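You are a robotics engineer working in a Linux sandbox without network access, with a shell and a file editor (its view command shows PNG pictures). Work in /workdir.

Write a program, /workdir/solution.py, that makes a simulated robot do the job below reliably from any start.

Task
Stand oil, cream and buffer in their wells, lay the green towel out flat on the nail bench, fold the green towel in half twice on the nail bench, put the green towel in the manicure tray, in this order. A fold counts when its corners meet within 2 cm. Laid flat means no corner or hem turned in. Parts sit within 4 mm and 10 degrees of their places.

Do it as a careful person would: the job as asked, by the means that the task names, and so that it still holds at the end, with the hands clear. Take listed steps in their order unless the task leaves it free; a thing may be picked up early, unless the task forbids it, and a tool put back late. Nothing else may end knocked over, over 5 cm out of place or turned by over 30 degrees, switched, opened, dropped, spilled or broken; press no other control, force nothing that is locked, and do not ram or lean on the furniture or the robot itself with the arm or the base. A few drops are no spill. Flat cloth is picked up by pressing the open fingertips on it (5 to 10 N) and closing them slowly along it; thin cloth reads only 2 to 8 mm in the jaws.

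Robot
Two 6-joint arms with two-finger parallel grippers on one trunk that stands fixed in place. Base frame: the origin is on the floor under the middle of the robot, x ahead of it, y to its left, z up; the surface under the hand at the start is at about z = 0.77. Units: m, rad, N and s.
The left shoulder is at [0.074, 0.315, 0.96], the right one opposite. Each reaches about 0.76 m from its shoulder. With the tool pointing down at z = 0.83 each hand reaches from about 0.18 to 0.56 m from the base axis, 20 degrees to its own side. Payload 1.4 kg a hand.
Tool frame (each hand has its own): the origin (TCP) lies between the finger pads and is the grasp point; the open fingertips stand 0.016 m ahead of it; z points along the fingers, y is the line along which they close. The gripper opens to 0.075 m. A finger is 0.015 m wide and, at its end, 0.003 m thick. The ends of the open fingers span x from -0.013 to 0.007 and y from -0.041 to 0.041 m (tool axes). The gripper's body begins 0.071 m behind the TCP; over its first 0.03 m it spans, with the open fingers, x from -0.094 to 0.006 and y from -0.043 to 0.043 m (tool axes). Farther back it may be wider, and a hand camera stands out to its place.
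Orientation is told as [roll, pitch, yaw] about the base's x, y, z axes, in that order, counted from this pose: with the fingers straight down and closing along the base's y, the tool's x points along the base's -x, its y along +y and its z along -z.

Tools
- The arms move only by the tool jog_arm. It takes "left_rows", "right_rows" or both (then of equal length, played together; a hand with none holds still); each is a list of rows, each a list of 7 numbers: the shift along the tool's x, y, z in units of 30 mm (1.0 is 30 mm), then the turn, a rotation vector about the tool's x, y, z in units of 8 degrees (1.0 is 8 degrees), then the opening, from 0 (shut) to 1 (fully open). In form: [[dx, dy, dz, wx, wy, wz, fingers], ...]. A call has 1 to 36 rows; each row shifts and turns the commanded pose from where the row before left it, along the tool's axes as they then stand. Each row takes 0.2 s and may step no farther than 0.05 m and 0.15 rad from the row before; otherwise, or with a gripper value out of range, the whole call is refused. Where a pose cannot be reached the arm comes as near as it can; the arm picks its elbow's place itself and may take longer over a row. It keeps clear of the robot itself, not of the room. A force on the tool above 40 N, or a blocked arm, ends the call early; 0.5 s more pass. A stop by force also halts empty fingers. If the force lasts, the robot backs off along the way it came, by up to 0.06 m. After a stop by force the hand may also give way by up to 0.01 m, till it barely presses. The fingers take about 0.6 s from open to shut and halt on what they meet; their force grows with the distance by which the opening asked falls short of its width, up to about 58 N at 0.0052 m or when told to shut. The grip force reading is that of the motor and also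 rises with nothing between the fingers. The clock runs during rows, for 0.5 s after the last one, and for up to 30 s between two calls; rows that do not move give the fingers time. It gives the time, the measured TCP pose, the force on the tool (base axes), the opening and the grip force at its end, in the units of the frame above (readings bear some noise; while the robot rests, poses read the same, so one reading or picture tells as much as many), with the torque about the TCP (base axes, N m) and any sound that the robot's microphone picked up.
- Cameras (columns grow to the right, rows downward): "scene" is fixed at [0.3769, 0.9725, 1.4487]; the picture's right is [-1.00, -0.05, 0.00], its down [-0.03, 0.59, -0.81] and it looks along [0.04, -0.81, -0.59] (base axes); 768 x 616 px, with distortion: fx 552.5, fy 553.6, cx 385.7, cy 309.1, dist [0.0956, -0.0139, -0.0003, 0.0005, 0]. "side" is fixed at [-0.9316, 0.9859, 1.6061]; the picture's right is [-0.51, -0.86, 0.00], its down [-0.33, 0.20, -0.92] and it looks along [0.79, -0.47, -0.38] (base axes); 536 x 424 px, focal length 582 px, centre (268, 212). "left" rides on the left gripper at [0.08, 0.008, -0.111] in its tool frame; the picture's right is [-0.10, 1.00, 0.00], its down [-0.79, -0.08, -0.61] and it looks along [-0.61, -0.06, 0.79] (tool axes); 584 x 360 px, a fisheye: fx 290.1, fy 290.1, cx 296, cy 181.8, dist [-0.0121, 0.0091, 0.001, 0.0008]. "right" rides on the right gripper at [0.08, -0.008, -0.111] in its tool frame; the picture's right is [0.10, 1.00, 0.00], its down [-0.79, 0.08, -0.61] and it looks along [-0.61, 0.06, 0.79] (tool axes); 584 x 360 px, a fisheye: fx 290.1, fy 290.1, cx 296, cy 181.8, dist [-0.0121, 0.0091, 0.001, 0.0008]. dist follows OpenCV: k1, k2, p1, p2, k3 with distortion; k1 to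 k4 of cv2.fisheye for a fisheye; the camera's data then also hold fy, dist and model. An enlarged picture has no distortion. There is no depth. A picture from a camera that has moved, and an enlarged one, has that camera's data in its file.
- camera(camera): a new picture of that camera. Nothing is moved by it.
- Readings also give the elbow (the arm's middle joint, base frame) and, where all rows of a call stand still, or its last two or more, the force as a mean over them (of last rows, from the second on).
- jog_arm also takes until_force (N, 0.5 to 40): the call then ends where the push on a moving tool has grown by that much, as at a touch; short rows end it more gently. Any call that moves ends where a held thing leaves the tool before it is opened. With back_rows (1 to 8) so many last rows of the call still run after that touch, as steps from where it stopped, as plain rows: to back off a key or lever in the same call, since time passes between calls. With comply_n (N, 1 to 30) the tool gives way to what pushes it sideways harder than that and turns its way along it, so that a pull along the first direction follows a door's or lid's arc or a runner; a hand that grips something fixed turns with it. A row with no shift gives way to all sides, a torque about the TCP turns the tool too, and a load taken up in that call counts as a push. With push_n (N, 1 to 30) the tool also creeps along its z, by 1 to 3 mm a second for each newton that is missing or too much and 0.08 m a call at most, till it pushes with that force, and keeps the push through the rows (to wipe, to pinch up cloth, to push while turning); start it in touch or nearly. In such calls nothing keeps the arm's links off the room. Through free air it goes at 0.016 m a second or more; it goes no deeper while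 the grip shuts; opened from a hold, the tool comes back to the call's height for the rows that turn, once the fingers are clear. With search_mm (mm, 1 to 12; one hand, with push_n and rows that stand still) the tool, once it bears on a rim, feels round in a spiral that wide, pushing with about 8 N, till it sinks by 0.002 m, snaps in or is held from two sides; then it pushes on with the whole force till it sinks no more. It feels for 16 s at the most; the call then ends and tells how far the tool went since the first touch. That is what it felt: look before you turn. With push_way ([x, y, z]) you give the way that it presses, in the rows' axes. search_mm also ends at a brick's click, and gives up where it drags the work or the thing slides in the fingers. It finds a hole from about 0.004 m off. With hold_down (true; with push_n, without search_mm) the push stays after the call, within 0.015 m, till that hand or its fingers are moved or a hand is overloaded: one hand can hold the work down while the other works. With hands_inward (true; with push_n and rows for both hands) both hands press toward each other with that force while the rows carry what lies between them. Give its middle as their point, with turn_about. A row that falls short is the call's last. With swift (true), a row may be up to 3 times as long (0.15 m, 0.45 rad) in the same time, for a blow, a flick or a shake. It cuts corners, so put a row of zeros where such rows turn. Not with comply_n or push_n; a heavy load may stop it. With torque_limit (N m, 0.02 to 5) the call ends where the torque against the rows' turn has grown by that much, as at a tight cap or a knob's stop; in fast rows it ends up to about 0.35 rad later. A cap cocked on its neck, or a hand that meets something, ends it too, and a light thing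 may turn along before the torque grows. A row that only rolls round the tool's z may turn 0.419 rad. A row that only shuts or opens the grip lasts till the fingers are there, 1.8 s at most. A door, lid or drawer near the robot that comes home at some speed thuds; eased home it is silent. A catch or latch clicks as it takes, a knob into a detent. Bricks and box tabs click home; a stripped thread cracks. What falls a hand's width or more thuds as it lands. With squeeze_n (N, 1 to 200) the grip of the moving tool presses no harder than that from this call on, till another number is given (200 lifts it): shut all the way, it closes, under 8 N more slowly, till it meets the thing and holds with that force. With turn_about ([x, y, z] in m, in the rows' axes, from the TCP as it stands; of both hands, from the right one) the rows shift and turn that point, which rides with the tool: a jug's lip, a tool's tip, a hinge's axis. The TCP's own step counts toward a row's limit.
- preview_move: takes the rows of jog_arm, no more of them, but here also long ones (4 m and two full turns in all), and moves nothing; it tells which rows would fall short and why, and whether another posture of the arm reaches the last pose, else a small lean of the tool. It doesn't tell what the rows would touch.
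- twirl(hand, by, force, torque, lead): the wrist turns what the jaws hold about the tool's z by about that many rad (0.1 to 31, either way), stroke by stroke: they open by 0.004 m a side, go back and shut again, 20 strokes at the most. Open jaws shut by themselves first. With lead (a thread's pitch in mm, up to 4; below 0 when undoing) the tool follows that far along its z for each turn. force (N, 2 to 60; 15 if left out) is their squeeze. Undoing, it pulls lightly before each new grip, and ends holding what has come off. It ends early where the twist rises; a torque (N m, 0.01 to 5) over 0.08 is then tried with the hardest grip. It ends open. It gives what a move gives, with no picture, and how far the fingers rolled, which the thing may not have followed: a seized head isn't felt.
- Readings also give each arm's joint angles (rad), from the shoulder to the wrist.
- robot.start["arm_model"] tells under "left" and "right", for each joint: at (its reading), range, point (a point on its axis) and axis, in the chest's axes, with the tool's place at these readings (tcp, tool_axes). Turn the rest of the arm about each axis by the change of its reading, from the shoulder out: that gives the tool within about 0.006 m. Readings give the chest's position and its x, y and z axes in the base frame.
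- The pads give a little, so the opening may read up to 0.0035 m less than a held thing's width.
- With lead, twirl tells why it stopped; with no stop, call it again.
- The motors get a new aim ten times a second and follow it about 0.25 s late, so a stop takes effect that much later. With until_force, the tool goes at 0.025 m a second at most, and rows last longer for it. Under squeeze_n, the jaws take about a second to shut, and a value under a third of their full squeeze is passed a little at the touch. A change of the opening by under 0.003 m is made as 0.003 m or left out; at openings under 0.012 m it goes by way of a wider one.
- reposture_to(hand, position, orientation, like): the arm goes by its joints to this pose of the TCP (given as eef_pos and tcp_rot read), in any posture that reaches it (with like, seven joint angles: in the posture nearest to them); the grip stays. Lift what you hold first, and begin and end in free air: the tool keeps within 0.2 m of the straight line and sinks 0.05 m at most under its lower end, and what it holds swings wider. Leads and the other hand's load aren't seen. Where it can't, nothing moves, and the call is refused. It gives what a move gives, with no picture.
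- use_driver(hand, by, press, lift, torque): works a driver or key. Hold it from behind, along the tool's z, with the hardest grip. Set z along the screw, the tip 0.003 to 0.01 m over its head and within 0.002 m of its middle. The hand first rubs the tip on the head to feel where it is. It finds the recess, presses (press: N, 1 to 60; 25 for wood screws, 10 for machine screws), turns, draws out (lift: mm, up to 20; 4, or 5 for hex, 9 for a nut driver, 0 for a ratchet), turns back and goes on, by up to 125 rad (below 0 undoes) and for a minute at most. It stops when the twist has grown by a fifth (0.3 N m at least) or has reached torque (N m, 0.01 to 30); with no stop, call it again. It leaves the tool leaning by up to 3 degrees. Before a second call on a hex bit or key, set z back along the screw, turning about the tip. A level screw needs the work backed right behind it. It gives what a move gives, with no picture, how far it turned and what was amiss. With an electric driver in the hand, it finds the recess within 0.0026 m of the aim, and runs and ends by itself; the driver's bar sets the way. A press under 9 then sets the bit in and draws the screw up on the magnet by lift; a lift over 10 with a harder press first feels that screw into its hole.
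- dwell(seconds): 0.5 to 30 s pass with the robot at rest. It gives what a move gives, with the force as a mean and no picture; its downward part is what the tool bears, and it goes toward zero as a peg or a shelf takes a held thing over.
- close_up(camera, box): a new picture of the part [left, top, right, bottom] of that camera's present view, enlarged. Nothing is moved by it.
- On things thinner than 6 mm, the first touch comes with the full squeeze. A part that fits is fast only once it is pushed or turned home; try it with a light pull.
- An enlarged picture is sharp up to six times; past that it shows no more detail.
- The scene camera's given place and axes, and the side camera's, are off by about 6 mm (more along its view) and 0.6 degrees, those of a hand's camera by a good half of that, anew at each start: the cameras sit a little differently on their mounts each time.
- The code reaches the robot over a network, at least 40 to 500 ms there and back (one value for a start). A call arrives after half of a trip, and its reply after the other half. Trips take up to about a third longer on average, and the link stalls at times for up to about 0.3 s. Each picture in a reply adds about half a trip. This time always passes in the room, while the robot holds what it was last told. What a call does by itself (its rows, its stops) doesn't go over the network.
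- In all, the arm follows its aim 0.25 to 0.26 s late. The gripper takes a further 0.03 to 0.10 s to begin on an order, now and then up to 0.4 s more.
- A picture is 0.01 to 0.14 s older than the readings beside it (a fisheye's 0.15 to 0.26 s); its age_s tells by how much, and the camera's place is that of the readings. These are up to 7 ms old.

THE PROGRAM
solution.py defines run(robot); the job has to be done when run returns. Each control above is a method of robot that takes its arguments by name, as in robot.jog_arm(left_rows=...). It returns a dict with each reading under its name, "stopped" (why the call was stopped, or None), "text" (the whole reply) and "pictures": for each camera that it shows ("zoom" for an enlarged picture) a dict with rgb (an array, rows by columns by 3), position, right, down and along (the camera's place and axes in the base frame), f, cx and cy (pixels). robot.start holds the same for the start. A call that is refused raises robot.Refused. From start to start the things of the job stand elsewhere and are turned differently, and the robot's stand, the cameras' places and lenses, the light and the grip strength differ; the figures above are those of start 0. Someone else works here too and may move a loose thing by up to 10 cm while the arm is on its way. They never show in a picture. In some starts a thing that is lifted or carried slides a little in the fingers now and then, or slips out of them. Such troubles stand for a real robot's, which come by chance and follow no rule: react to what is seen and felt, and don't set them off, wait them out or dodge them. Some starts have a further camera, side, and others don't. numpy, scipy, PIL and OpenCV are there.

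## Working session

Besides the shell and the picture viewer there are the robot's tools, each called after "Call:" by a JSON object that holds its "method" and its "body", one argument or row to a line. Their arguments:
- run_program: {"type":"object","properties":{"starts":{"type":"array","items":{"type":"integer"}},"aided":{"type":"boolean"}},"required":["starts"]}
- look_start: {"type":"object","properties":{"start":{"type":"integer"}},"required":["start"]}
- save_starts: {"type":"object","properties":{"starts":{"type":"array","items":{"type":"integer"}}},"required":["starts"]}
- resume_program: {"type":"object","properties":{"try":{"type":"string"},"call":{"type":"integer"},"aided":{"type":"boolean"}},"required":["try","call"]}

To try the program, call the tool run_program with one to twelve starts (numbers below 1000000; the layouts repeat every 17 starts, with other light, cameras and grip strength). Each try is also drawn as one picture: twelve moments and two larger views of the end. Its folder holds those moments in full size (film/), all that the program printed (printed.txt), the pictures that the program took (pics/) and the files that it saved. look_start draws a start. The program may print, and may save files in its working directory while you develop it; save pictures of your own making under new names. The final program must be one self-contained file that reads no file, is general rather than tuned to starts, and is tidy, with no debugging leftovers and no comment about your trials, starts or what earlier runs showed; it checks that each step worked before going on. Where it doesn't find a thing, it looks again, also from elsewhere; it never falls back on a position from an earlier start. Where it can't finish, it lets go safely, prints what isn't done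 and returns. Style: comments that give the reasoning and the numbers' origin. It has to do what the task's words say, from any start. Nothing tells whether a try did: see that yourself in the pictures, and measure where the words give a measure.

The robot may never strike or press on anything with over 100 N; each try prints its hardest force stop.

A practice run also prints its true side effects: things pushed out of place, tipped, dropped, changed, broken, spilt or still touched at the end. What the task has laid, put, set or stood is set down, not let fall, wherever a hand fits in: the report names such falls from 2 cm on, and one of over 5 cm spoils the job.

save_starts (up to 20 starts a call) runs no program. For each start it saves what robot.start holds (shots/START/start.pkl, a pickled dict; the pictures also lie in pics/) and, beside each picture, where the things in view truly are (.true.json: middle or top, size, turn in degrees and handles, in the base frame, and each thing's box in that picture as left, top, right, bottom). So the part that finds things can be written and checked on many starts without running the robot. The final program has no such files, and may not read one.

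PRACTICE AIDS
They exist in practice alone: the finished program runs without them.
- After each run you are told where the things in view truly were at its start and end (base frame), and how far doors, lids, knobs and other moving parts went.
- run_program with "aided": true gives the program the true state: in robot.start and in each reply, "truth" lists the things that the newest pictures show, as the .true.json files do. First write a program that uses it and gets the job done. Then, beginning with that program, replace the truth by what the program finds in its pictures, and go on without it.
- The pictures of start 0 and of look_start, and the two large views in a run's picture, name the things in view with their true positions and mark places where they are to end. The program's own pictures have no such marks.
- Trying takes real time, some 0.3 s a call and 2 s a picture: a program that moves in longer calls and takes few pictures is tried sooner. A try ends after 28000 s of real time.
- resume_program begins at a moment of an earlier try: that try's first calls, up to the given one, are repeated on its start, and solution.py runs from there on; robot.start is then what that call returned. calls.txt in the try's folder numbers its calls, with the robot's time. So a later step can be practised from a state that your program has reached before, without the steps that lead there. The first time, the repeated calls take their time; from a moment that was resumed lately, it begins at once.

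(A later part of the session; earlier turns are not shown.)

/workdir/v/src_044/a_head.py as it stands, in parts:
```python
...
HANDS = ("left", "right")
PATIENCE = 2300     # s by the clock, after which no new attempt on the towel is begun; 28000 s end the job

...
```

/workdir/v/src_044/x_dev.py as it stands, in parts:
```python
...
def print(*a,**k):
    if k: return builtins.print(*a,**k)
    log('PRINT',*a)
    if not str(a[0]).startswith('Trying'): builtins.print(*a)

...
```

Call:
{"method": "run_program", "body": {
  "starts": [102,104,111,114,115,116,117,118,119,120,121,122],
  "aided": false
}}

```text
start 102: the program ran to its end; ended at 692 s after 352 calls; force stops 0; side effects: none; picture: runs/044_start102/film.png
truly, at the start (base frame, m): manicure tray middle [0.47, 0.443, 0.781], turned 4.0 degrees; cuticle oil middle [0.549, 0.388, 0.817], turned 14.0 degrees; hand cream middle [0.403, 0.394, 0.799], turned -11.0 degrees; nail buffer middle [0.48, 0.368, 0.821], turned 16.0 degrees; green towel middle [0.426, -0.22, 0.792], its own corners [[0.457, -0.15, 0.773], [0.316, -0.203, 0.773], [0.344, -0.318, 0.773], [0.535, -0.262, 0.842]], 26% lying open; nail bench top [0.522, 0.065, 0.77], turned -90.0 degrees; manicure tray top [0.472, 0.413, 0.776], turned 4.0 degrees
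truly, at the end (base frame, m): manicure tray middle [0.47, 0.443, 0.781], turned 4.0 degrees; cuticle oil middle [0.379, 0.543, 0.817], turned 44.0 degrees; hand cream middle [0.463, 0.548, 0.799], turned 29.0 degrees; nail buffer middle [0.549, 0.553, 0.821], turned 2.0 degrees; green towel middle [0.453, 0.398, 0.789], its own corners [[0.57, 0.402, 0.788], [0.575, 0.418, 0.797], [0.562, 0.424, 0.799], [0.563, 0.417, 0.779]], 27% lying open; nail bench top [0.522, 0.065, 0.77], turned -90.0 degrees; manicure tray top [0.472, 0.413, 0.776], turned 4.0 degrees; pink t-shirt middle [0.459, -0.559, 0.803], its own corners (two of the hem, then the upper outer ends) [[0.45, -0.479, 0.771], [0.46, -0.551, 0.771], [0.359, -0.607, 0.771], [0.531, -0.503, 0.771]], the middle of its top edge [0.434, -0.644, 0.775], 20% lying open; dust extractor switch middle [0.531, -0.44, 0.799], turned to -18.0 degrees (shut -18.0, open 18.0); blank swatch middle [0.402, -0.785, 0.777], turned -90.0 degrees
truly, parts that move: dust extractor switch turns from -18 (shut) to 18 (open) degrees: -18 at the start, -18 to -18 on the way, -18 at the end; make-up mirror switch turns from -18 (shut) to 18 (open) degrees: -18 at the start, -18 to -18 on the way, -18 at the end; wax heater dial turns from 0 (shut) to 180 (open) degrees: 0 at the start, 0 to 0 on the way, 0 at the end; nail cupboard left door turns from 0 (shut) to 100 (open) degrees: 0 at the start, 0 to 0 on the way, 0 at the end; dust extractor drawer slides from 0 (shut) to 160 (open) mm: -0 at the start, -0 to 0.6 on the way, 0.6 at the end; nail drill switch slides from 0 (shut) to 12 (open) mm: -0 at the start, -0 to -0 on the way, -0 at the end; nail cupboard right door turns from 0 (shut) to 100 (open) degrees: 0 at the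 start, 0 to 0 on the way, 0 at the end
The corners of the first fold lie about 22 mm apart.
The corners of the second fold lie about 22 mm apart.
Trying again, as the hand has no room beside the towel
Trying again, as the hand has no room beside the towel
Trying again, as the hand has no room beside the towel
Stopped: the towel cannot be taken up
Not done: the towel folded twice; the towel put in the tray

start 104: the program ran to its end; ended at 899 s after 453 calls; force stops 0; side effects: none; picture: runs/044_start104/film.png
truly, at the start (base frame, m): manicure tray middle [0.467, 0.395, 0.781], turned -90.0 degrees; cuticle oil middle [0.407, 0.32, 0.817], turned -80.0 degrees; hand cream middle [0.422, 0.465, 0.799], turned -105.0 degrees; nail buffer middle [0.392, 0.39, 0.821], turned -78.0 degrees; green towel middle [0.424, -0.235, 0.8], its own corners [[0.449, -0.172, 0.773], [0.315, -0.236, 0.773], [0.334, -0.213, 0.816], [0.54, -0.27, 0.845]], 21% lying open; nail bench top [0.522, 0.065, 0.77], turned -90.0 degrees; manicure tray top [0.437, 0.395, 0.776], turned -90.0 degrees
truly, at the end (base frame, m): manicure tray middle [0.467, 0.395, 0.781], turned -90.0 degrees; cuticle oil middle [0.573, 0.48, 0.817], turned -109.0 degrees; hand cream middle [0.573, 0.395, 0.799], turned -24.0 degrees; nail buffer middle [0.573, 0.31, 0.821], turned -89.0 degrees; green towel middle [0.439, 0.387, 0.788], its own corners [[0.508, 0.289, 0.787], [0.509, 0.289, 0.793], [0.51, 0.3, 0.799], [0.515, 0.3, 0.779]], 26% lying open; nail bench top [0.522, 0.065, 0.77], turned -90.0 degrees; manicure tray top [0.437, 0.395, 0.776], turned -90.0 degrees; pink t-shirt middle [0.458, -0.559, 0.803], its own corners (two of the hem, then the upper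 outer ends) [[0.45, -0.479, 0.771], [0.46, -0.551, 0.771], [0.359, -0.607, 0.771], [0.531, -0.503, 0.771]], the middle of its top edge [0.434, -0.644, 0.775], 20% lying open; dust extractor switch middle [0.531, -0.44, 0.799], turned to -18.0 degrees (shut -18.0, open 18.0); blank swatch middle [0.402, -0.785, 0.777], turned -90.0 degrees
truly, parts that move: dust extractor switch turns from -18 (shut) to 18 (open) degrees: -18 at the start, -18 to -18 on the way, -18 at the end; make-up mirror switch turns from -18 (shut) to 18 (open) degrees: -18 at the start, -18 to -18 on the way, -18 at the end; nail cupboard right door turns from 0 (shut) to 100 (open) degrees: 0 at the start, 0 to 0 on the way, 0 at the end; wax heater dial turns from 0 (shut) to 180 (open) degrees: 0 at the start, 0 to 0 on the way, 0 at the end; nail cupboard left door turns from 0 (shut) to 100 (open) degrees: 0 at the start, 0 to 0 on the way, 0 at the end; dust extractor drawer slides from 0 (shut) to 160 (open) mm: -0 at the start, -0 to -0 on the way, -0 at the end; nail drill switch slides from 0 (shut) to 12 (open) mm: -0 at the start, -0 to -0 on the way, -0 at the end
The corners of the first fold lie about 23 mm apart.
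The corners of the second fold lie about 17 mm apart.
Not done: the towel folded twice

start 111: the program ran to its end; ended at 694 s after 424 calls; force stops 0; side effects: none; picture: runs/044_start111/film.png
truly, at the start (base frame, m): manicure tray middle [0.517, 0.245, 0.781], turned -90.0 degrees; cuticle oil middle [0.457, 0.17, 0.817], turned -80.0 degrees; hand cream middle [0.472, 0.315, 0.799], turned -105.0 degrees; nail buffer middle [0.442, 0.24, 0.821], turned -78.0 degrees; green towel middle [0.451, -0.383, 0.796], its own corners [[0.455, -0.312, 0.773], [0.345, -0.411, 0.773], [0.358, -0.387, 0.821], [0.584, -0.391, 0.818]], 22% lying open; nail bench top [0.572, -0.085, 0.77], turned -90.0 degrees; manicure tray top [0.487, 0.245, 0.776], turned -90.0 degrees; wax pot middle [0.482, 0.69, 0.804], turned -90.0 degrees
truly, at the end (base frame, m): manicure tray middle [0.518, 0.245, 0.781], turned -90.0 degrees; cuticle oil middle [0.623, 0.329, 0.817], turned -160.0 degrees; hand cream middle [0.623, 0.246, 0.799], turned -25.0 degrees; nail buffer middle [0.623, 0.159, 0.821], turned -91.0 degrees; green towel middle [0.469, 0.244, 0.789], its own corners [[0.528, 0.136, 0.795], [0.523, 0.137, 0.788], [0.521, 0.139, 0.779], [0.534, 0.168, 0.804]], 26% lying open; nail bench top [0.572, -0.085, 0.77], turned -90.0 degrees; manicure tray top [0.488, 0.245, 0.776], turned -90.0 degrees; wax pot middle [0.482, 0.69, 0.804], turned -90.0 degrees; pink t-shirt middle [0.508, -0.709, 0.803], its own corners (two of the hem, then the upper outer ends) [[0.5, -0.629, 0.771], [0.51, -0.701, 0.771], [0.409, -0.757, 0.771], [0.581, -0.653, 0.771]], the middle of its top edge [0.484, -0.794, 0.775], 20% lying open; dust extractor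 switch middle [0.581, -0.59, 0.799], turned to -18.0 degrees (shut -18.0, open 18.0)
truly, parts that move: dust extractor switch turns from -18 (shut) to 18 (open) degrees: -18 at the start, -18 to -18 on the way, -18 at the end; make-up mirror switch turns from -18 (shut) to 18 (open) degrees: -18 at the start, -18 to -18 on the way, -18 at the end; nail cupboard right door turns from 0 (shut) to 100 (open) degrees: 0 at the start, 0 to 0 on the way, 0 at the end; wax heater dial turns from 0 (shut) to 180 (open) degrees: 0 at the start, 0 to 0 on the way, 0 at the end; nail cupboard left door turns from 0 (shut) to 100 (open) degrees: 0 at the start, 0 to 0 on the way, 0 at the end; dust extractor drawer slides from 0 (shut) to 160 (open) mm: -0 at the start, -0 to -0 on the way, -0 at the end; nail drill switch slides from 0 (shut) to 12 (open) mm: -0 at the start, -0 to -0 on the way, -0 at the end
Trying again, as the right hand finds no pinch there
Trying again, as no corner trails within the left hand's reach
The corners of the first fold lie about 13 mm apart.
The corners of the second fold lie about 25 mm apart.
Not done: the towel folded twice

start 114: the program ran to its end; ended at 571 s after 327 calls; force stops 0; side effects: none; picture: runs/044_start114/film.png
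truly, at the start (base frame, m): manicure tray middle [0.517, 0.395, 0.781], turned -90.0 degrees; cuticle oil middle [0.457, 0.32, 0.817], turned -80.0 degrees; hand cream middle [0.472, 0.465, 0.799], turned -105.0 degrees; nail buffer middle [0.442, 0.39, 0.821], turned -78.0 degrees; green towel middle [0.471, -0.302, 0.796], its own corners [[0.513, -0.245, 0.773], [0.363, -0.262, 0.773], [0.385, -0.25, 0.81], [0.585, -0.409, 0.791]], 24% lying open; nail bench top [0.572, 0.065, 0.77], turned -90.0 degrees; manicure tray top [0.487, 0.395, 0.776], turned -90.0 degrees
truly, at the end (base frame, m): manicure tray middle [0.517, 0.395, 0.781], turned -90.0 degrees; cuticle oil middle [0.623, 0.48, 0.817], turned -109.0 degrees; hand cream middle [0.623, 0.395, 0.799], turned -25.0 degrees; nail buffer middle [0.623, 0.309, 0.821], turned -90.0 degrees; green towel middle [0.47, 0.386, 0.788], its own corners [[0.52, 0.284, 0.779], [0.519, 0.287, 0.799], [0.522, 0.276, 0.792], [0.532, 0.28, 0.782]], 27% lying open; nail bench top [0.572, 0.065, 0.77], turned -90.0 degrees; manicure tray top [0.487, 0.395, 0.776], turned -90.0 degrees; pink t-shirt middle [0.509, -0.559, 0.803], its own corners (two of the hem, then the upper outer ends) [[0.5, -0.479, 0.771], [0.51, -0.551, 0.771], [0.409, -0.607, 0.771], [0.581, -0.503, 0.771]], the middle of its top edge [0.484, -0.644, 0.775], 20% lying open; blank swatch middle [0.452, -0.785, 0.777], turned -90.0 degrees; dust extractor switch middle [0.581, -0.44, 0.799], turned to -18.0 degrees (shut -18.0, open 18.0)
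truly, parts that move: dust extractor switch turns from -18 (shut) to 18 (open) degrees: -18 at the start, -18 to -18 on the way, -18 at the end; make-up mirror switch turns from -18 (shut) to 18 (open) degrees: -18 at the start, -18 to -18 on the way, -18 at the end; nail cupboard right door turns from 0 (shut) to 100 (open) degrees: 0 at the start, 0 to 0 on the way, 0 at the end; dust extractor drawer slides from 0 (shut) to 160 (open) mm: -0 at the start, -0 to -0 on the way, -0 at the end; nail drill switch slides from 0 (shut) to 12 (open) mm: -0 at the start, -0 to -0 on the way, -0 at the end; nail cupboard left door turns from 0 (shut) to 100 (open) degrees: 0 at the start, 0 to 0 on the way, 0 at the end
The corners of the first fold lie about 12 mm apart.
The corners of the second fold lie about 12 mm apart.
The job is done.

start 115: the program ran to its end; ended at 839 s after 448 calls; force stops 0; side effects: none; picture: runs/044_start115/film.png
truly, at the start (base frame, m): manicure tray middle [0.517, 0.395, 0.781], turned -90.0 degrees; cuticle oil middle [0.457, 0.32, 0.817], turned -80.0 degrees; hand cream middle [0.472, 0.465, 0.799], turned -105.0 degrees; nail buffer middle [0.442, 0.39, 0.821], turned -78.0 degrees; green towel middle [0.449, -0.219, 0.796], its own corners [[0.475, -0.154, 0.773], [0.334, -0.21, 0.77], [0.364, -0.189, 0.824], [0.585, -0.247, 0.819]], 23% lying open; nail bench top [0.572, 0.065, 0.77], turned -90.0 degrees; manicure tray top [0.487, 0.395, 0.776], turned -90.0 degrees
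truly, at the end (base frame, m): manicure tray middle [0.518, 0.395, 0.781], turned -90.0 degrees; cuticle oil middle [0.624, 0.48, 0.817], turned -107.0 degrees; hand cream middle [0.624, 0.394, 0.799], turned -25.0 degrees; nail buffer middle [0.622, 0.309, 0.821], turned -89.0 degrees; green towel middle [0.527, 0.04, 0.775], its own corners [[0.67, -0.16, 0.773], [0.637, 0.255, 0.774], [0.412, 0.232, 0.773], [0.418, -0.164, 0.773]], 87% lying open; nail bench top [0.572, 0.065, 0.77], turned -90.0 degrees; manicure tray top [0.488, 0.395, 0.776], turned -90.0 degrees; pink t-shirt middle [0.509, -0.559, 0.803], its own corners (two of the hem, then the upper outer ends) [[0.5, -0.479, 0.771], [0.51, -0.551, 0.771], [0.409, -0.607, 0.771], [0.581, -0.503, 0.771]], the middle of its top edge [0.484, -0.644, 0.775], 20% lying open; blank swatch middle [0.452, -0.785, 0.777], turned -90.0 degrees; dust extractor switch middle [0.581, -0.44, 0.799], turned to -18.0 degrees (shut -18.0, open 18.0)
truly, parts that move: dust extractor switch turns from -18 (shut) to 18 (open) degrees: -18 at the start, -18 to -18 on the way, -18 at the end; make-up mirror switch turns from -18 (shut) to 18 (open) degrees: -18 at the start, -18 to -18 on the way, -18 at the end; nail cupboard right door turns from 0 (shut) to 100 (open) degrees: 0 at the start, 0 to 0 on the way, 0 at the end; dust extractor drawer slides from 0 (shut) to 160 (open) mm: -0 at the start, -0 to -0 on the way, -0 at the end; nail drill switch slides from 0 (shut) to 12 (open) mm: -0 at the start, -0 to -0 on the way, -0 at the end
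Trying again, as no corner trails within the left hand's reach
Stopped: the towel does not come to lie flat
Not done: the towel laid out flat; the towel folded twice; the towel put in the tray

start 116: the program ran to its end; ended at 682 s after 382 calls; force stops 0; side effects: none; picture: runs/044_start116/film.png
truly, at the start (base frame, m): manicure tray middle [0.464, 0.388, 0.781], turned 96.0 degrees; cuticle oil middle [0.517, 0.468, 0.817], turned 106.0 degrees; hand cream middle [0.516, 0.323, 0.799], turned 81.0 degrees; nail buffer middle [0.538, 0.4, 0.821], turned 108.0 degrees; green towel middle [0.391, -0.325, 0.796], its own corners [[0.415, -0.256, 0.773], [0.266, -0.316, 0.759], [0.298, -0.307, 0.824], [0.535, -0.36, 0.804]], 25% lying open; nail bench top [0.522, -0.035, 0.77], turned -90.0 degrees; manicure tray top [0.494, 0.391, 0.776], turned 96.0 degrees; wax pot middle [0.432, 0.74, 0.804], turned -90.0 degrees
truly, at the end (base frame, m): manicure tray middle [0.464, 0.388, 0.781], turned 96.0 degrees; cuticle oil middle [0.368, 0.293, 0.817], turned 155.0 degrees; hand cream middle [0.361, 0.378, 0.799], turned 42.0 degrees; nail buffer middle [0.352, 0.463, 0.821], turned 96.0 degrees; green towel middle [0.489, 0.4, 0.789], its own corners [[0.544, 0.304, 0.779], [0.572, 0.321, 0.795], [0.561, 0.291, 0.793], [0.564, 0.32, 0.783]], 27% lying open; nail bench top [0.522, -0.035, 0.77], turned -90.0 degrees; manicure tray top [0.494, 0.391, 0.776], turned 96.0 degrees; pink t-shirt middle [0.459, -0.659, 0.803], its own corners (two of the hem, then the upper outer ends) [[0.45, -0.579, 0.771], [0.46, -0.651, 0.771], [0.359, -0.707, 0.771], [0.531, -0.603, 0.771]], the middle of its top edge [0.434, -0.744, 0.775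], 20% lying open; dust extractor switch middle [0.531, -0.54, 0.799], turned to -18.0 degrees (shut -18.0, open 18.0); wax pot middle [0.432, 0.74, 0.804], turned -90.0 degrees
truly, parts that move: dust extractor switch turns from -18 (shut) to 18 (open) degrees: -18 at the start, -18 to -18 on the way, -18 at the end; make-up mirror switch turns from -18 (shut) to 18 (open) degrees: -18 at the start, -18 to -18 on the way, -18 at the end; wax heater dial turns from 0 (shut) to 180 (open) degrees: 0 at the start, 0 to 0 on the way, 0 at the end; nail cupboard left door turns from 0 (shut) to 100 (open) degrees: 0 at the start, 0 to 0 on the way, 0 at the end; nail cupboard right door turns from 0 (shut) to 100 (open) degrees: 0 at the start, 0 to 0 on the way, 0 at the end; dust extractor drawer slides from 0 (shut) to 160 (open) mm: -0 at the start, -0 to -0 on the way, -0 at the end; nail drill switch slides from 0 (shut) to 12 (open) mm: -0 at the start, -0 to -0 on the way, -0 at the end
The corners of the first fold lie about 14 mm apart.
The corners of the second fold lie about 36 mm apart.
Not done: the towel folded twice

start 117: the program ran to its end; ended at 749 s after 368 calls; force stops 0; side effects: none; picture: runs/044_start117/film.png
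truly, at the start (base frame, m): manicure tray middle [0.417, 0.245, 0.781], turned -90.0 degrees; cuticle oil middle [0.357, 0.17, 0.817], turned -80.0 degrees; hand cream middle [0.372, 0.315, 0.799], turned -105.0 degrees; nail buffer middle [0.342, 0.24, 0.821], turned -78.0 degrees; green towel middle [0.338, -0.339, 0.791], its own corners [[0.372, -0.274, 0.773], [0.219, -0.296, 0.754], [0.246, -0.302, 0.824], [0.485, -0.414, 0.792]], 27% lying open; nail bench top [0.472, -0.085, 0.77], turned -90.0 degrees; manicure tray top [0.387, 0.245, 0.776], turned -90.0 degrees; make-up mirror switch middle [0.593, 0.265, 0.811], turned to -18.0 degrees (shut -18.0, open 18.0); worn gel swatch middle [0.592, -0.455, 0.847], turned -90.0 degrees; dust extractor drawer middle [0.561, -0.455, 0.789], slid to -0.0 (shut 0.0, open 0.16)
truly, at the end (base frame, m): manicure tray middle [0.417, 0.245, 0.781], turned -90.0 degrees; cuticle oil middle [0.523, 0.331, 0.817], turned -160.0 degrees; hand cream middle [0.523, 0.245, 0.799], turned -25.0 degrees; nail buffer middle [0.522, 0.159, 0.821], turned -90.0 degrees; green towel middle [0.456, -0.116, 0.775], its own corners [[0.384, 0.106, 0.774], [0.305, -0.302, 0.773], [0.536, -0.242, 0.775], [0.536, 0.065, 0.779]], 77% lying open; nail bench top [0.472, -0.085, 0.77], turned -90.0 degrees; manicure tray top [0.387, 0.245, 0.776], turned -90.0 degrees; wax pot middle [0.382, 0.69, 0.804], turned -90.0 degrees; pink t-shirt middle [0.408, -0.709, 0.803], its own corners (two of the hem, then the upper outer ends) [[0.4, -0.629, 0.771], [0.41, -0.701, 0.771], [0.309, -0.757, 0.771], [0.481, -0.653, 0.771]], the middle of its top edge [0.384, -0.794, 0.775], 20% lying open; dust extractor switch middle [0.481, -0.59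, 0.799], turned to -18.0 degrees (shut -18.0, open 18.0); wax heater dial middle [0.501, 0.757, 0.81], turned to 0.0 degrees (shut 0.0, open 180.0); worn gel swatch middle [0.592, -0.455, 0.847], turned -90.0 degrees; dust extractor drawer middle [0.561, -0.455, 0.789], slid to -0.0 (shut 0.0, open 0.16); dust filter middle [0.572, -0.455, 0.798], turned -90.0 degrees
truly, parts that move: make-up mirror switch turns from -18 (shut) to 18 (open) degrees: -18 at the start, -18 to -18 on the way, -18 at the end; dust extractor drawer slides from 0 (shut) to 160 (open) mm: -0 at the start, -0 to -0 on the way, -0 at the end; dust extractor switch turns from -18 (shut) to 18 (open) degrees: -18 at the start, -18 to -18 on the way, -18 at the end; wax heater dial turns from 0 (shut) to 180 (open) degrees: 0 at the start, 0 to 0 on the way, 0 at the end; nail cupboard right door turns from 0 (shut) to 100 (open) degrees: 0 at the start, 0 to 0 on the way, 0 at the end; nail cupboard left door turns from 0 (shut) to 100 (open) degrees: 0 at the start, 0 to 0 on the way, 0 at the end; nail drill switch slides from 0 (shut) to 12 (open) mm: -0 at the start, -0 to -0 on the way, -0 at the end
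The corners of the first fold lie about 20 mm apart.
Trying again, as the corners do not meet
Stopped: the towel does not come to lie flat
Not done: the towel laid out flat; the towel folded twice; the towel put in the tray

start 118: the program ran to its end; ended at 691 s after 351 calls; force stops 0; side effects: none; picture: runs/044_start118/film.png
truly, at the start (base frame, m): manicure tray middle [0.52, 0.241, 0.781], turned -91.0 degrees; cuticle oil middle [0.459, 0.166, 0.817], turned -81.0 degrees; hand cream middle [0.476, 0.311, 0.799], turned -106.0 degrees; nail buffer middle [0.445, 0.237, 0.821], turned -79.0 degrees; green towel middle [0.47, -0.382, 0.796], its own corners [[0.507, -0.321, 0.773], [0.363, -0.365, 0.773], [0.38, -0.34, 0.808], [0.569, -0.448, 0.834]], 21% lying open; nail bench top [0.572, -0.085, 0.77], turned -90.0 degrees; manicure tray top [0.49, 0.241, 0.776], turned -91.0 degrees; wax pot middle [0.482, 0.69, 0.804], turned -90.0 degrees
truly, at the end (base frame, m): manicure tray middle [0.52, 0.241, 0.781], turned -91.0 degrees; cuticle oil middle [0.627, 0.324, 0.817], turned -161.0 degrees; hand cream middle [0.626, 0.239, 0.799], turned -26.0 degrees; nail buffer middle [0.623, 0.154, 0.821], turned -88.0 degrees; green towel middle [0.477, 0.229, 0.787], its own corners [[0.53, 0.137, 0.805], [0.542, 0.129, 0.779], [0.54, 0.126, 0.784], [0.531, 0.121, 0.796]], 26% lying open; nail bench top [0.572, -0.085, 0.77], turned -90.0 degrees; manicure tray top [0.49, 0.241, 0.776], turned -91.0 degrees; wax pot middle [0.482, 0.69, 0.804], turned -90.0 degrees; pink t-shirt middle [0.509, -0.709, 0.803], its own corners (two of the hem, then the upper outer ends) [[0.5, -0.629, 0.771], [0.51, -0.701, 0.771], [0.409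, -0.757, 0.771], [0.581, -0.653, 0.771]], the middle of its top edge [0.484, -0.794, 0.775], 20% lying open; dust extractor switch middle [0.581, -0.59, 0.799], turned to -18.0 degrees (shut -18.0, open 18.0)
truly, parts that move: dust extractor switch turns from -18 (shut) to 18 (open) degrees: -18 at the start, -18 to -18 on the way, -18 at the end; make-up mirror switch turns from -18 (shut) to 18 (open) degrees: -18 at the start, -18 to -18 on the way, -18 at the end; wax heater dial turns from 0 (shut) to 180 (open) degrees: 0 at the start, 0 to 0 on the way, 0 at the end; dust extractor drawer slides from 0 (shut) to 160 (open) mm: -0 at the start, -0 to -0 on the way, -0 at the end; nail drill switch slides from 0 (shut) to 12 (open) mm: -0 at the start, -0 to -0 on the way, -0 at the end; nail cupboard right door turns from 0 (shut) to 100 (open) degrees: 0 at the start, 0 to 0 on the way, 0 at the end; nail cupboard left door turns from 0 (shut) to 100 (open) degrees: 0 at the start, 0 to 0 on the way, 0 at the end
Trying again, as no corner trails within the left hand's reach
The corners of the first fold lie about 16 mm apart.
The corners of the second fold lie about 17 mm apart.
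The job is done.

start 119: the program ran to its end; ended at 941 s after 510 calls; force stops 0; side effects: none; picture: runs/044_start119/film.png
truly, at the start (base frame, m): manicure tray middle [0.47, 0.443, 0.781], turned 4.0 degrees; cuticle oil middle [0.549, 0.388, 0.817], turned 14.0 degrees; hand cream middle [0.403, 0.394, 0.799], turned -11.0 degrees; nail buffer middle [0.48, 0.368, 0.821], turned 16.0 degrees; green towel middle [0.426, -0.219, 0.792], its own corners [[0.457, -0.149, 0.773], [0.317, -0.203, 0.773], [0.344, -0.318, 0.773], [0.535, -0.262, 0.842]], 26% lying open; nail bench top [0.522, 0.065, 0.77], turned -90.0 degrees; manicure tray top [0.472, 0.413, 0.776], turned 4.0 degrees; dust extractor switch middle [0.531, -0.44, 0.799], turned to -18.0 degrees (shut -18.0, open 18.0); dust extractor drawer middle [0.611, -0.305, 0.789], slid to -0.0 (shut 0.0, open 0.16); dust filter middle [0.622, -0.305, 0.798], turned -90.0 degrees; worn gel swatch middle [0.642, -0.305, 0.847], turned -90.0 degrees; dust extractor middle [0.642, -0.335, 0.807], turned -90.0 degrees; pink t-shirt middle [0.459, -0.559, 0.803], its own corners (two of the hem, then the upper outer ends) [[0.45, -0.479, 0.771], [0.461, -0.55, 0.771], [0.359, -0.607, 0.771], [0.531, -0.503, 0.771]], the middle of its top edge [0.435, -0.644, 0.775], 20% lying open; nail drill switch middle [0.654, -0.615, 0.87], slid to -0.0 (shut 0.0, open 0.012); nail drill middle [0.67, -0.615, 0.878], turned -90.0 degrees; nail drill dock middle [0.662, -0.615, 0.802], turned -90.0 degrees
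truly, at the end (base frame, m): manicure tray middle [0.47, 0.443, 0.781], turned 4.0 degrees; cuticle oil middle [0.378, 0.542, 0.817], turned 47.0 degrees; hand cream middle [0.463, 0.549, 0.799], turned 38.0 degrees; nail buffer middle [0.549, 0.554, 0.821], turned 5.0 degrees; green towel middle [0.456, 0.397, 0.788], its own corners [[0.562, 0.422, 0.796], [0.576, 0.438, 0.783], [0.576, 0.425, 0.779], [0.548, 0.461, 0.79]], 27% lying open; nail bench top [0.522, 0.065, 0.77], turned -90.0 degrees; manicure tray top [0.472, 0.413, 0.776], turned 4.0 degrees; pink t-shirt middle [0.459, -0.559, 0.803], its own corners (two of the hem, then the upper outer ends) [[0.45, -0.479, 0.771], [0.461, -0.55, 0.771], [0.359, -0.607, 0.771], [0.531, -0.503, 0.771]], the middle of its top edge [0.435, -0.644, 0.775], 20% lying open; dust extractor switch middle [0.531, -0.44, 0.799], turned to -18.0 degrees (shut -18.0, open 18.0); blank swatch middle [0.402, -0.785, 0.777], turned -90.0 degrees
truly, parts that move: dust extractor switch turns from -18 (shut) to 18 (open) degrees: -18 at the start, -18 to -18 on the way, -18 at the end; dust extractor drawer slides from 0 (shut) to 160 (open) mm: -0 at the start, -0 to -0 on the way, -0 at the end; nail drill switch slides from 0 (shut) to 12 (open) mm: -0 at the start, -0 to -0 on the way, -0 at the end; make-up mirror switch turns from -18 (shut) to 18 (open) degrees: -18 at the start, -18 to -18 on the way, -18 at the end; wax heater dial turns from 0 (shut) to 180 (open) degrees: 0 at the start, 0 to 0 on the way, 0 at the end; nail cupboard left door turns from 0 (shut) to 100 (open) degrees: 0 at the start, 0 to 0 on the way, 0 at the end; nail cupboard right door turns from 0 (shut) to 100 (open) degrees: 0 at the start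, 0 to 0 on the way, 0 at the end
Trying again, as no corner trails within the left hand's reach
The corners of the first fold lie about 26 mm apart.
Trying again, as the corners do not meet
The corners of the first fold lie about 28 mm apart.
The corners of the second fold lie about 25 mm apart.
Trying again, as the hand has no room beside the towel
Trying again, as the hand has no room beside the towel
Trying again, as the hand has no room beside the towel
Stopped: the towel cannot be taken up
Not done: the towel folded twice; the towel put in the tray

start 120: the program ran to its end; ended at 812 s after 453 calls; force stops 1, the hardest at 40 N; side effects: none; picture: runs/044_start120/film.png
truly, at the start (base frame, m): manicure tray middle [0.469, 0.364, 0.781], turned 91.0 degrees; cuticle oil middle [0.528, 0.44, 0.817], turned 101.0 degrees; hand cream middle [0.515, 0.295, 0.799], turned 76.0 degrees; nail buffer middle [0.544, 0.37, 0.821], turned 103.0 degrees; green towel middle [0.411, -0.439, 0.797], its own corners [[0.45, -0.378, 0.773], [0.304, -0.426, 0.773], [0.338, -0.396, 0.825], [0.535, -0.52, 0.805]], 22% lying open; nail bench top [0.522, -0.085, 0.77], turned -90.0 degrees; manicure tray top [0.499, 0.365, 0.776], turned 91.0 degrees; wax pot middle [0.432, 0.69, 0.804], turned -90.0 degrees; make-up mirror middle [0.682, 0.355, 0.995], turned -90.0 degrees
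truly, at the end (base frame, m): manicure tray middle [0.469, 0.364, 0.781], turned 91.0 degrees; cuticle oil middle [0.366, 0.278, 0.817], turned 140.0 degrees; hand cream middle [0.364, 0.363, 0.799], turned 65.0 degrees; nail buffer middle [0.364, 0.448, 0.821], turned 92.0 degrees; green towel middle [0.482, -0.108, 0.775], its own corners [[0.593, 0.101, 0.773], [0.604, -0.316, 0.773], [0.369, -0.314, 0.777], [0.363, 0.097, 0.773]], 89% lying open; nail bench top [0.522, -0.085, 0.77], turned -90.0 degrees; manicure tray top [0.499, 0.365, 0.776], turned 91.0 degrees; wax pot middle [0.432, 0.69, 0.804], turned -90.0 degrees; pink t-shirt middle [0.459, -0.709, 0.803], its own corners (two of the hem, then the upper outer ends) [[0.45, -0.629, 0.771], [0.46, -0.701, 0.771], [0.359, -0.757, 0.771], [0.531, -0.653, 0.771]], the middle of its top edge [0.434, -0.794, 0.775], 20% lying open; dust extractor switch middle [0.531, -0.59, 0.799], turned to -18.0 degrees (shut -18.0, open 18.0)
truly, parts that move: dust extractor switch turns from -18 (shut) to 18 (open) degrees: -18 at the start, -18 to -18 on the way, -18 at the end; make-up mirror switch turns from -18 (shut) to 18 (open) degrees: -18 at the start, -18 to -18 on the way, -18 at the end; wax heater dial turns from 0 (shut) to 180 (open) degrees: 0 at the start, 0 to 0 on the way, 0 at the end; nail cupboard left door turns from 0 (shut) to 100 (open) degrees: 0 at the start, 0 to 0 on the way, 0 at the end; dust extractor drawer slides from 0 (shut) to 160 (open) mm: -0 at the start, -0 to -0 on the way, -0 at the end; nail drill switch slides from 0 (shut) to 12 (open) mm: -0 at the start, -0 to -0 on the way, -0 at the end; nail cupboard right door turns from 0 (shut) to 100 (open) degrees: 0 at the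 start, 0 to 0 on the way, 0 at the end
Trying again, as the towel does not come up in the fingers
Trying again, as the towel no longer lies flat
Stopped: the towel does not come to lie flat
Not done: the towel laid out flat; the towel folded twice; the towel put in the tray

start 121: the program ran to its end; ended at 779 s after 470 calls; force stops 0; side effects: none; picture: runs/044_start121/film.png
truly, at the start (base frame, m): manicure tray middle [0.467, 0.395, 0.781], turned -90.0 degrees; cuticle oil middle [0.407, 0.32, 0.817], turned -80.0 degrees; hand cream middle [0.422, 0.465, 0.799], turned -105.0 degrees; nail buffer middle [0.392, 0.39, 0.821], turned -78.0 degrees; green towel middle [0.424, -0.235, 0.8], its own corners [[0.449, -0.172, 0.773], [0.315, -0.236, 0.773], [0.334, -0.213, 0.816], [0.54, -0.27, 0.845]], 21% lying open; nail bench top [0.522, 0.065, 0.77], turned -90.0 degrees; manicure tray top [0.437, 0.395, 0.776], turned -90.0 degrees; dust extractor switch middle [0.531, -0.44, 0.799], turned to -18.0 degrees (shut -18.0, open 18.0); dust extractor drawer middle [0.611, -0.305, 0.789], slid to -0.0 (shut 0.0, open 0.16); dust filter middle [0.622, -0.305, 0.798], turned -90.0 degrees; worn gel swatch middle [0.642, -0.305, 0.847], turned -90.0 degrees; pink t-shirt middle [0.459, -0.559, 0.803], its own corners (two of the hem, then the upper outer ends) [[0.45, -0.479, 0.771], [0.461, -0.55, 0.771], [0.359, -0.607, 0.771], [0.531, -0.503, 0.771]], the middle of its top edge [0.435, -0.644, 0.775], 20% lying open; dust extractor middle [0.642, -0.335, 0.807], turned -90.0 degrees; nail drill switch middle [0.654, -0.615, 0.87], slid to -0.0 (shut 0.0, open 0.012); nail drill middle [0.67, -0.615, 0.878], turned -90.0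 degrees; nail drill dock middle [0.662, -0.615, 0.802], turned -90.0 degrees
truly, at the end (base frame, m): manicure tray middle [0.467, 0.395, 0.781], turned -90.0 degrees; cuticle oil middle [0.573, 0.48, 0.817], turned -109.0 degrees; hand cream middle [0.573, 0.395, 0.799], turned -35.0 degrees; nail buffer middle [0.572, 0.309, 0.821], turned -91.0 degrees; green towel middle [0.43, 0.383, 0.789], its own corners [[0.5, 0.281, 0.78], [0.504, 0.29, 0.794], [0.469, 0.276, 0.791], [0.482, 0.28, 0.785]], 27% lying open; nail bench top [0.522, 0.065, 0.77], turned -90.0 degrees; manicure tray top [0.437, 0.395, 0.776], turned -90.0 degrees; pink t-shirt middle [0.459, -0.559, 0.803], its own corners (two of the hem, then the upper outer ends) [[0.45, -0.479, 0.771], [0.461, -0.55, 0.771], [0.359, -0.607, 0.771], [0.531, -0.503, 0.771]], the middle of its top edge [0.435, -0.644, 0.775], 20% lying open; dust extractor switch middle [0.531, -0.44, 0.799], turned to -18.0 degrees (shut -18.0, open 18.0); blank swatch middle [0.402, -0.785, 0.777], turned -90.0 degrees
truly, parts that move: dust extractor switch turns from -18 (shut) to 18 (open) degrees: -18 at the start, -18 to -18 on the way, -18 at the end; dust extractor drawer slides from 0 (shut) to 160 (open) mm: -0 at the start, -0 to -0 on the way, -0 at the end; nail drill switch slides from 0 (shut) to 12 (open) mm: -0 at the start, -0 to -0 on the way, -0 at the end; make-up mirror switch turns from -18 (shut) to 18 (open) degrees: -18 at the start, -18 to -18 on the way, -18 at the end; nail cupboard right door turns from 0 (shut) to 100 (open) degrees: 0 at the start, 0 to 0 on the way, 0 at the end; wax heater dial turns from 0 (shut) to 180 (open) degrees: 0 at the start, 0 to 0 on the way, 0 at the end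; nail cupboard left door turns from 0 (shut) to 100 (open) degrees: 0 at the start, 0 to 0 on the way, 0 at the end
The corners of the first fold lie about 30 mm apart.
The corners of the second fold lie about 13 mm apart.
Not done: the towel folded twice

start 122: the program ran to its end; ended at 833 s after 452 calls; force stops 0; side effects: none; picture: runs/044_start122/film.png
truly, at the start (base frame, m): manicure tray middle [0.519, 0.248, 0.781], turned -91.0 degrees; cuticle oil middle [0.458, 0.173, 0.817], turned -81.0 degrees; hand cream middle [0.475, 0.318, 0.799], turned -106.0 degrees; nail buffer middle [0.444, 0.243, 0.821], turned -79.0 degrees; green towel middle [0.453, -0.438, 0.797], its own corners [[0.483, -0.374, 0.773], [0.343, -0.424, 0.772], [0.362, -0.398, 0.814], [0.585, -0.522, 0.789]], 23% lying open; nail bench top [0.572, -0.085, 0.77], turned -90.0 degrees; manicure tray top [0.489, 0.248, 0.776], turned -91.0 degrees; wax pot middle [0.482, 0.69, 0.804], turned -90.0 degrees
truly, at the end (base frame, m): manicure tray middle [0.52, 0.248, 0.781], turned -91.0 degrees; cuticle oil middle [0.627, 0.331, 0.817], turned -160.0 degrees; hand cream middle [0.626, 0.247, 0.799], turned -25.0 degrees; nail buffer middle [0.625, 0.161, 0.821], turned -91.0 degrees; green towel middle [0.466, 0.251, 0.789], its own corners [[0.528, 0.158, 0.779], [0.52, 0.138, 0.795], [0.502, 0.132, 0.788], [0.506, 0.154, 0.783]], 27% lying open; nail bench top [0.572, -0.085, 0.77], turned -90.0 degrees; manicure tray top [0.49, 0.249, 0.776], turned -91.0 degrees; wax pot middle [0.482, 0.69, 0.804], turned -90.0 degrees; pink t-shirt middle [0.508, -0.709, 0.803], its own corners (two of the hem, then the upper outer ends) [[0.5, -0.629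, 0.771], [0.51, -0.701, 0.771], [0.409, -0.757, 0.771], [0.581, -0.653, 0.771]], the middle of its top edge [0.484, -0.794, 0.775], 20% lying open; dust extractor switch middle [0.581, -0.59, 0.799], turned to -18.0 degrees (shut -18.0, open 18.0)
truly, parts that move: dust extractor switch turns from -18 (shut) to 18 (open) degrees: -18 at the start, -18 to -18 on the way, -18 at the end; make-up mirror switch turns from -18 (shut) to 18 (open) degrees: -18 at the start, -18 to -18 on the way, -18 at the end; nail cupboard right door turns from 0 (shut) to 100 (open) degrees: 0 at the start, 0 to 0 on the way, 0 at the end; wax heater dial turns from 0 (shut) to 180 (open) degrees: 0 at the start, 0 to 0 on the way, 0 at the end; nail cupboard left door turns from 0 (shut) to 100 (open) degrees: 0 at the start, 0 to 0 on the way, 0 at the end; dust extractor drawer slides from 0 (shut) to 160 (open) mm: -0 at the start, -0 to -0 on the way, -0 at the end; nail drill switch slides from 0 (shut) to 12 (open) mm: -0 at the start, -0 to -0 on the way, -0 at the end
Trying again, as no corner trails within the left hand's reach
Trying again, as no corner trails within the left hand's reach
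The corners of the first fold lie about 21 mm apart.
The corners of the second fold lie about 25 mm apart.
Not done: the towel folded twice
```

```bash
cd /workdir && sed -i 's/^PATIENCE = 2300     #/PATIENCE = 20000    #/' src/a_head.py && python3 strip.py && python3 undef.py solution.py && python3 -c "import solution; print(solution.PATIENCE)" && diff v/solution_044.py solution.py; grep -n -i "open(\|pickle\|#DEV\|trial\|start [0-9]" solution.py; python3 - <<'E'
import cv2,numpy as np,glob
t=[]
for s in (102,104,114,118,119,116):
    f=sorted(glob.glob(f'/workdir/runs/044_start{s}/pics/*_left.png'))[-1]; im=cv2.imread(f); cv2.putText(im,str(s),(10,340),0,1,(0,0,255),2); t.append(im)
cv2.imwrite('/tmp/end.png',np.vstack([np.hstack(t[:3]),np.hstack(t[3:])]))
E
```

```text
2304 lines; long: []
20000
17c17
< PATIENCE = 2300     # s by the clock, after which no new attempt on the towel is begun; 28000 s end the job
---
> PATIENCE = 20000    # s by the clock, after which no new attempt on the towel is begun; 28000 s end the job
```

View /tmp/end.png

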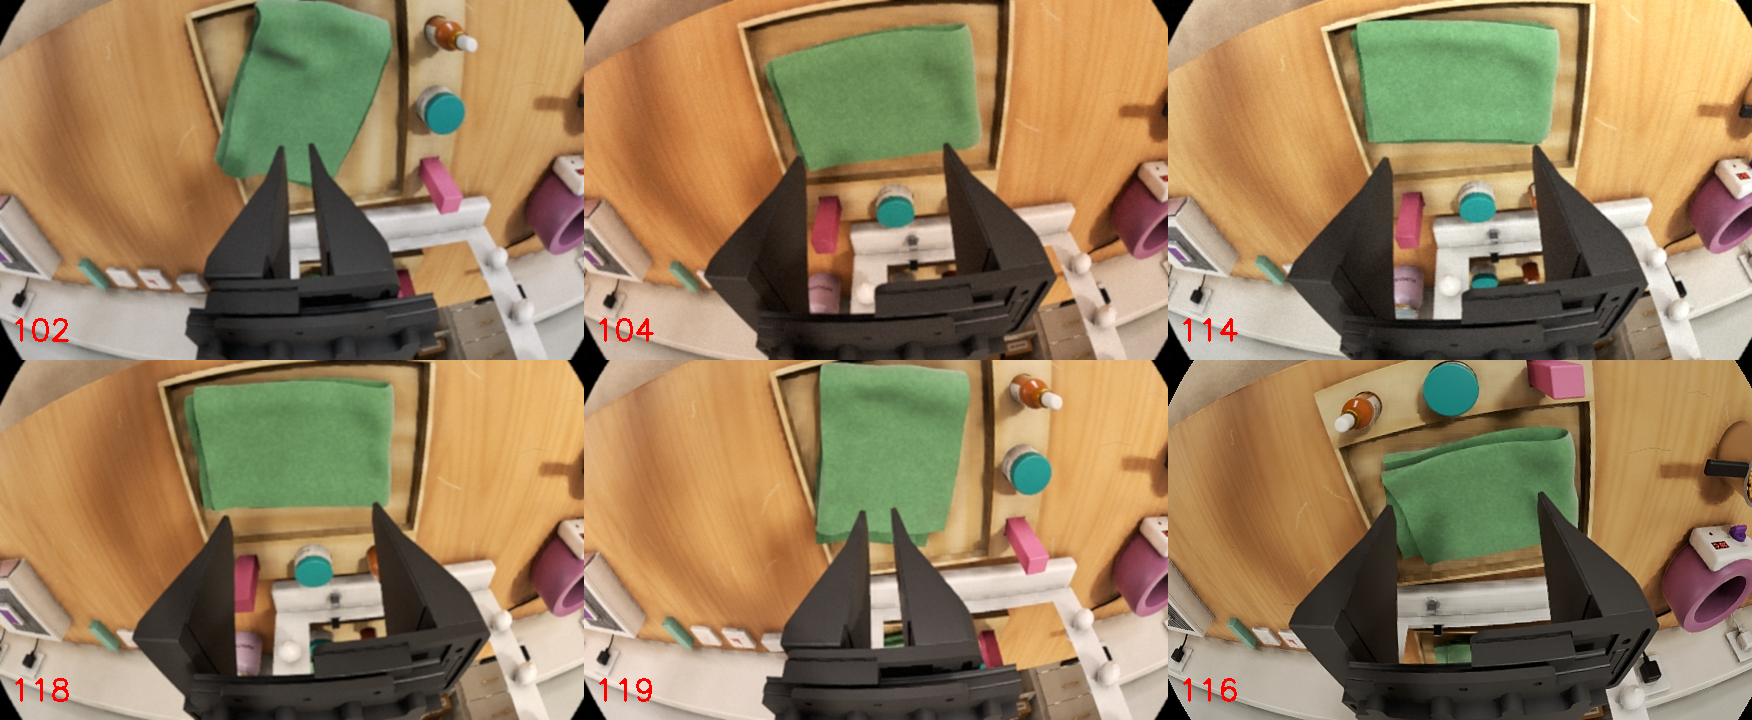

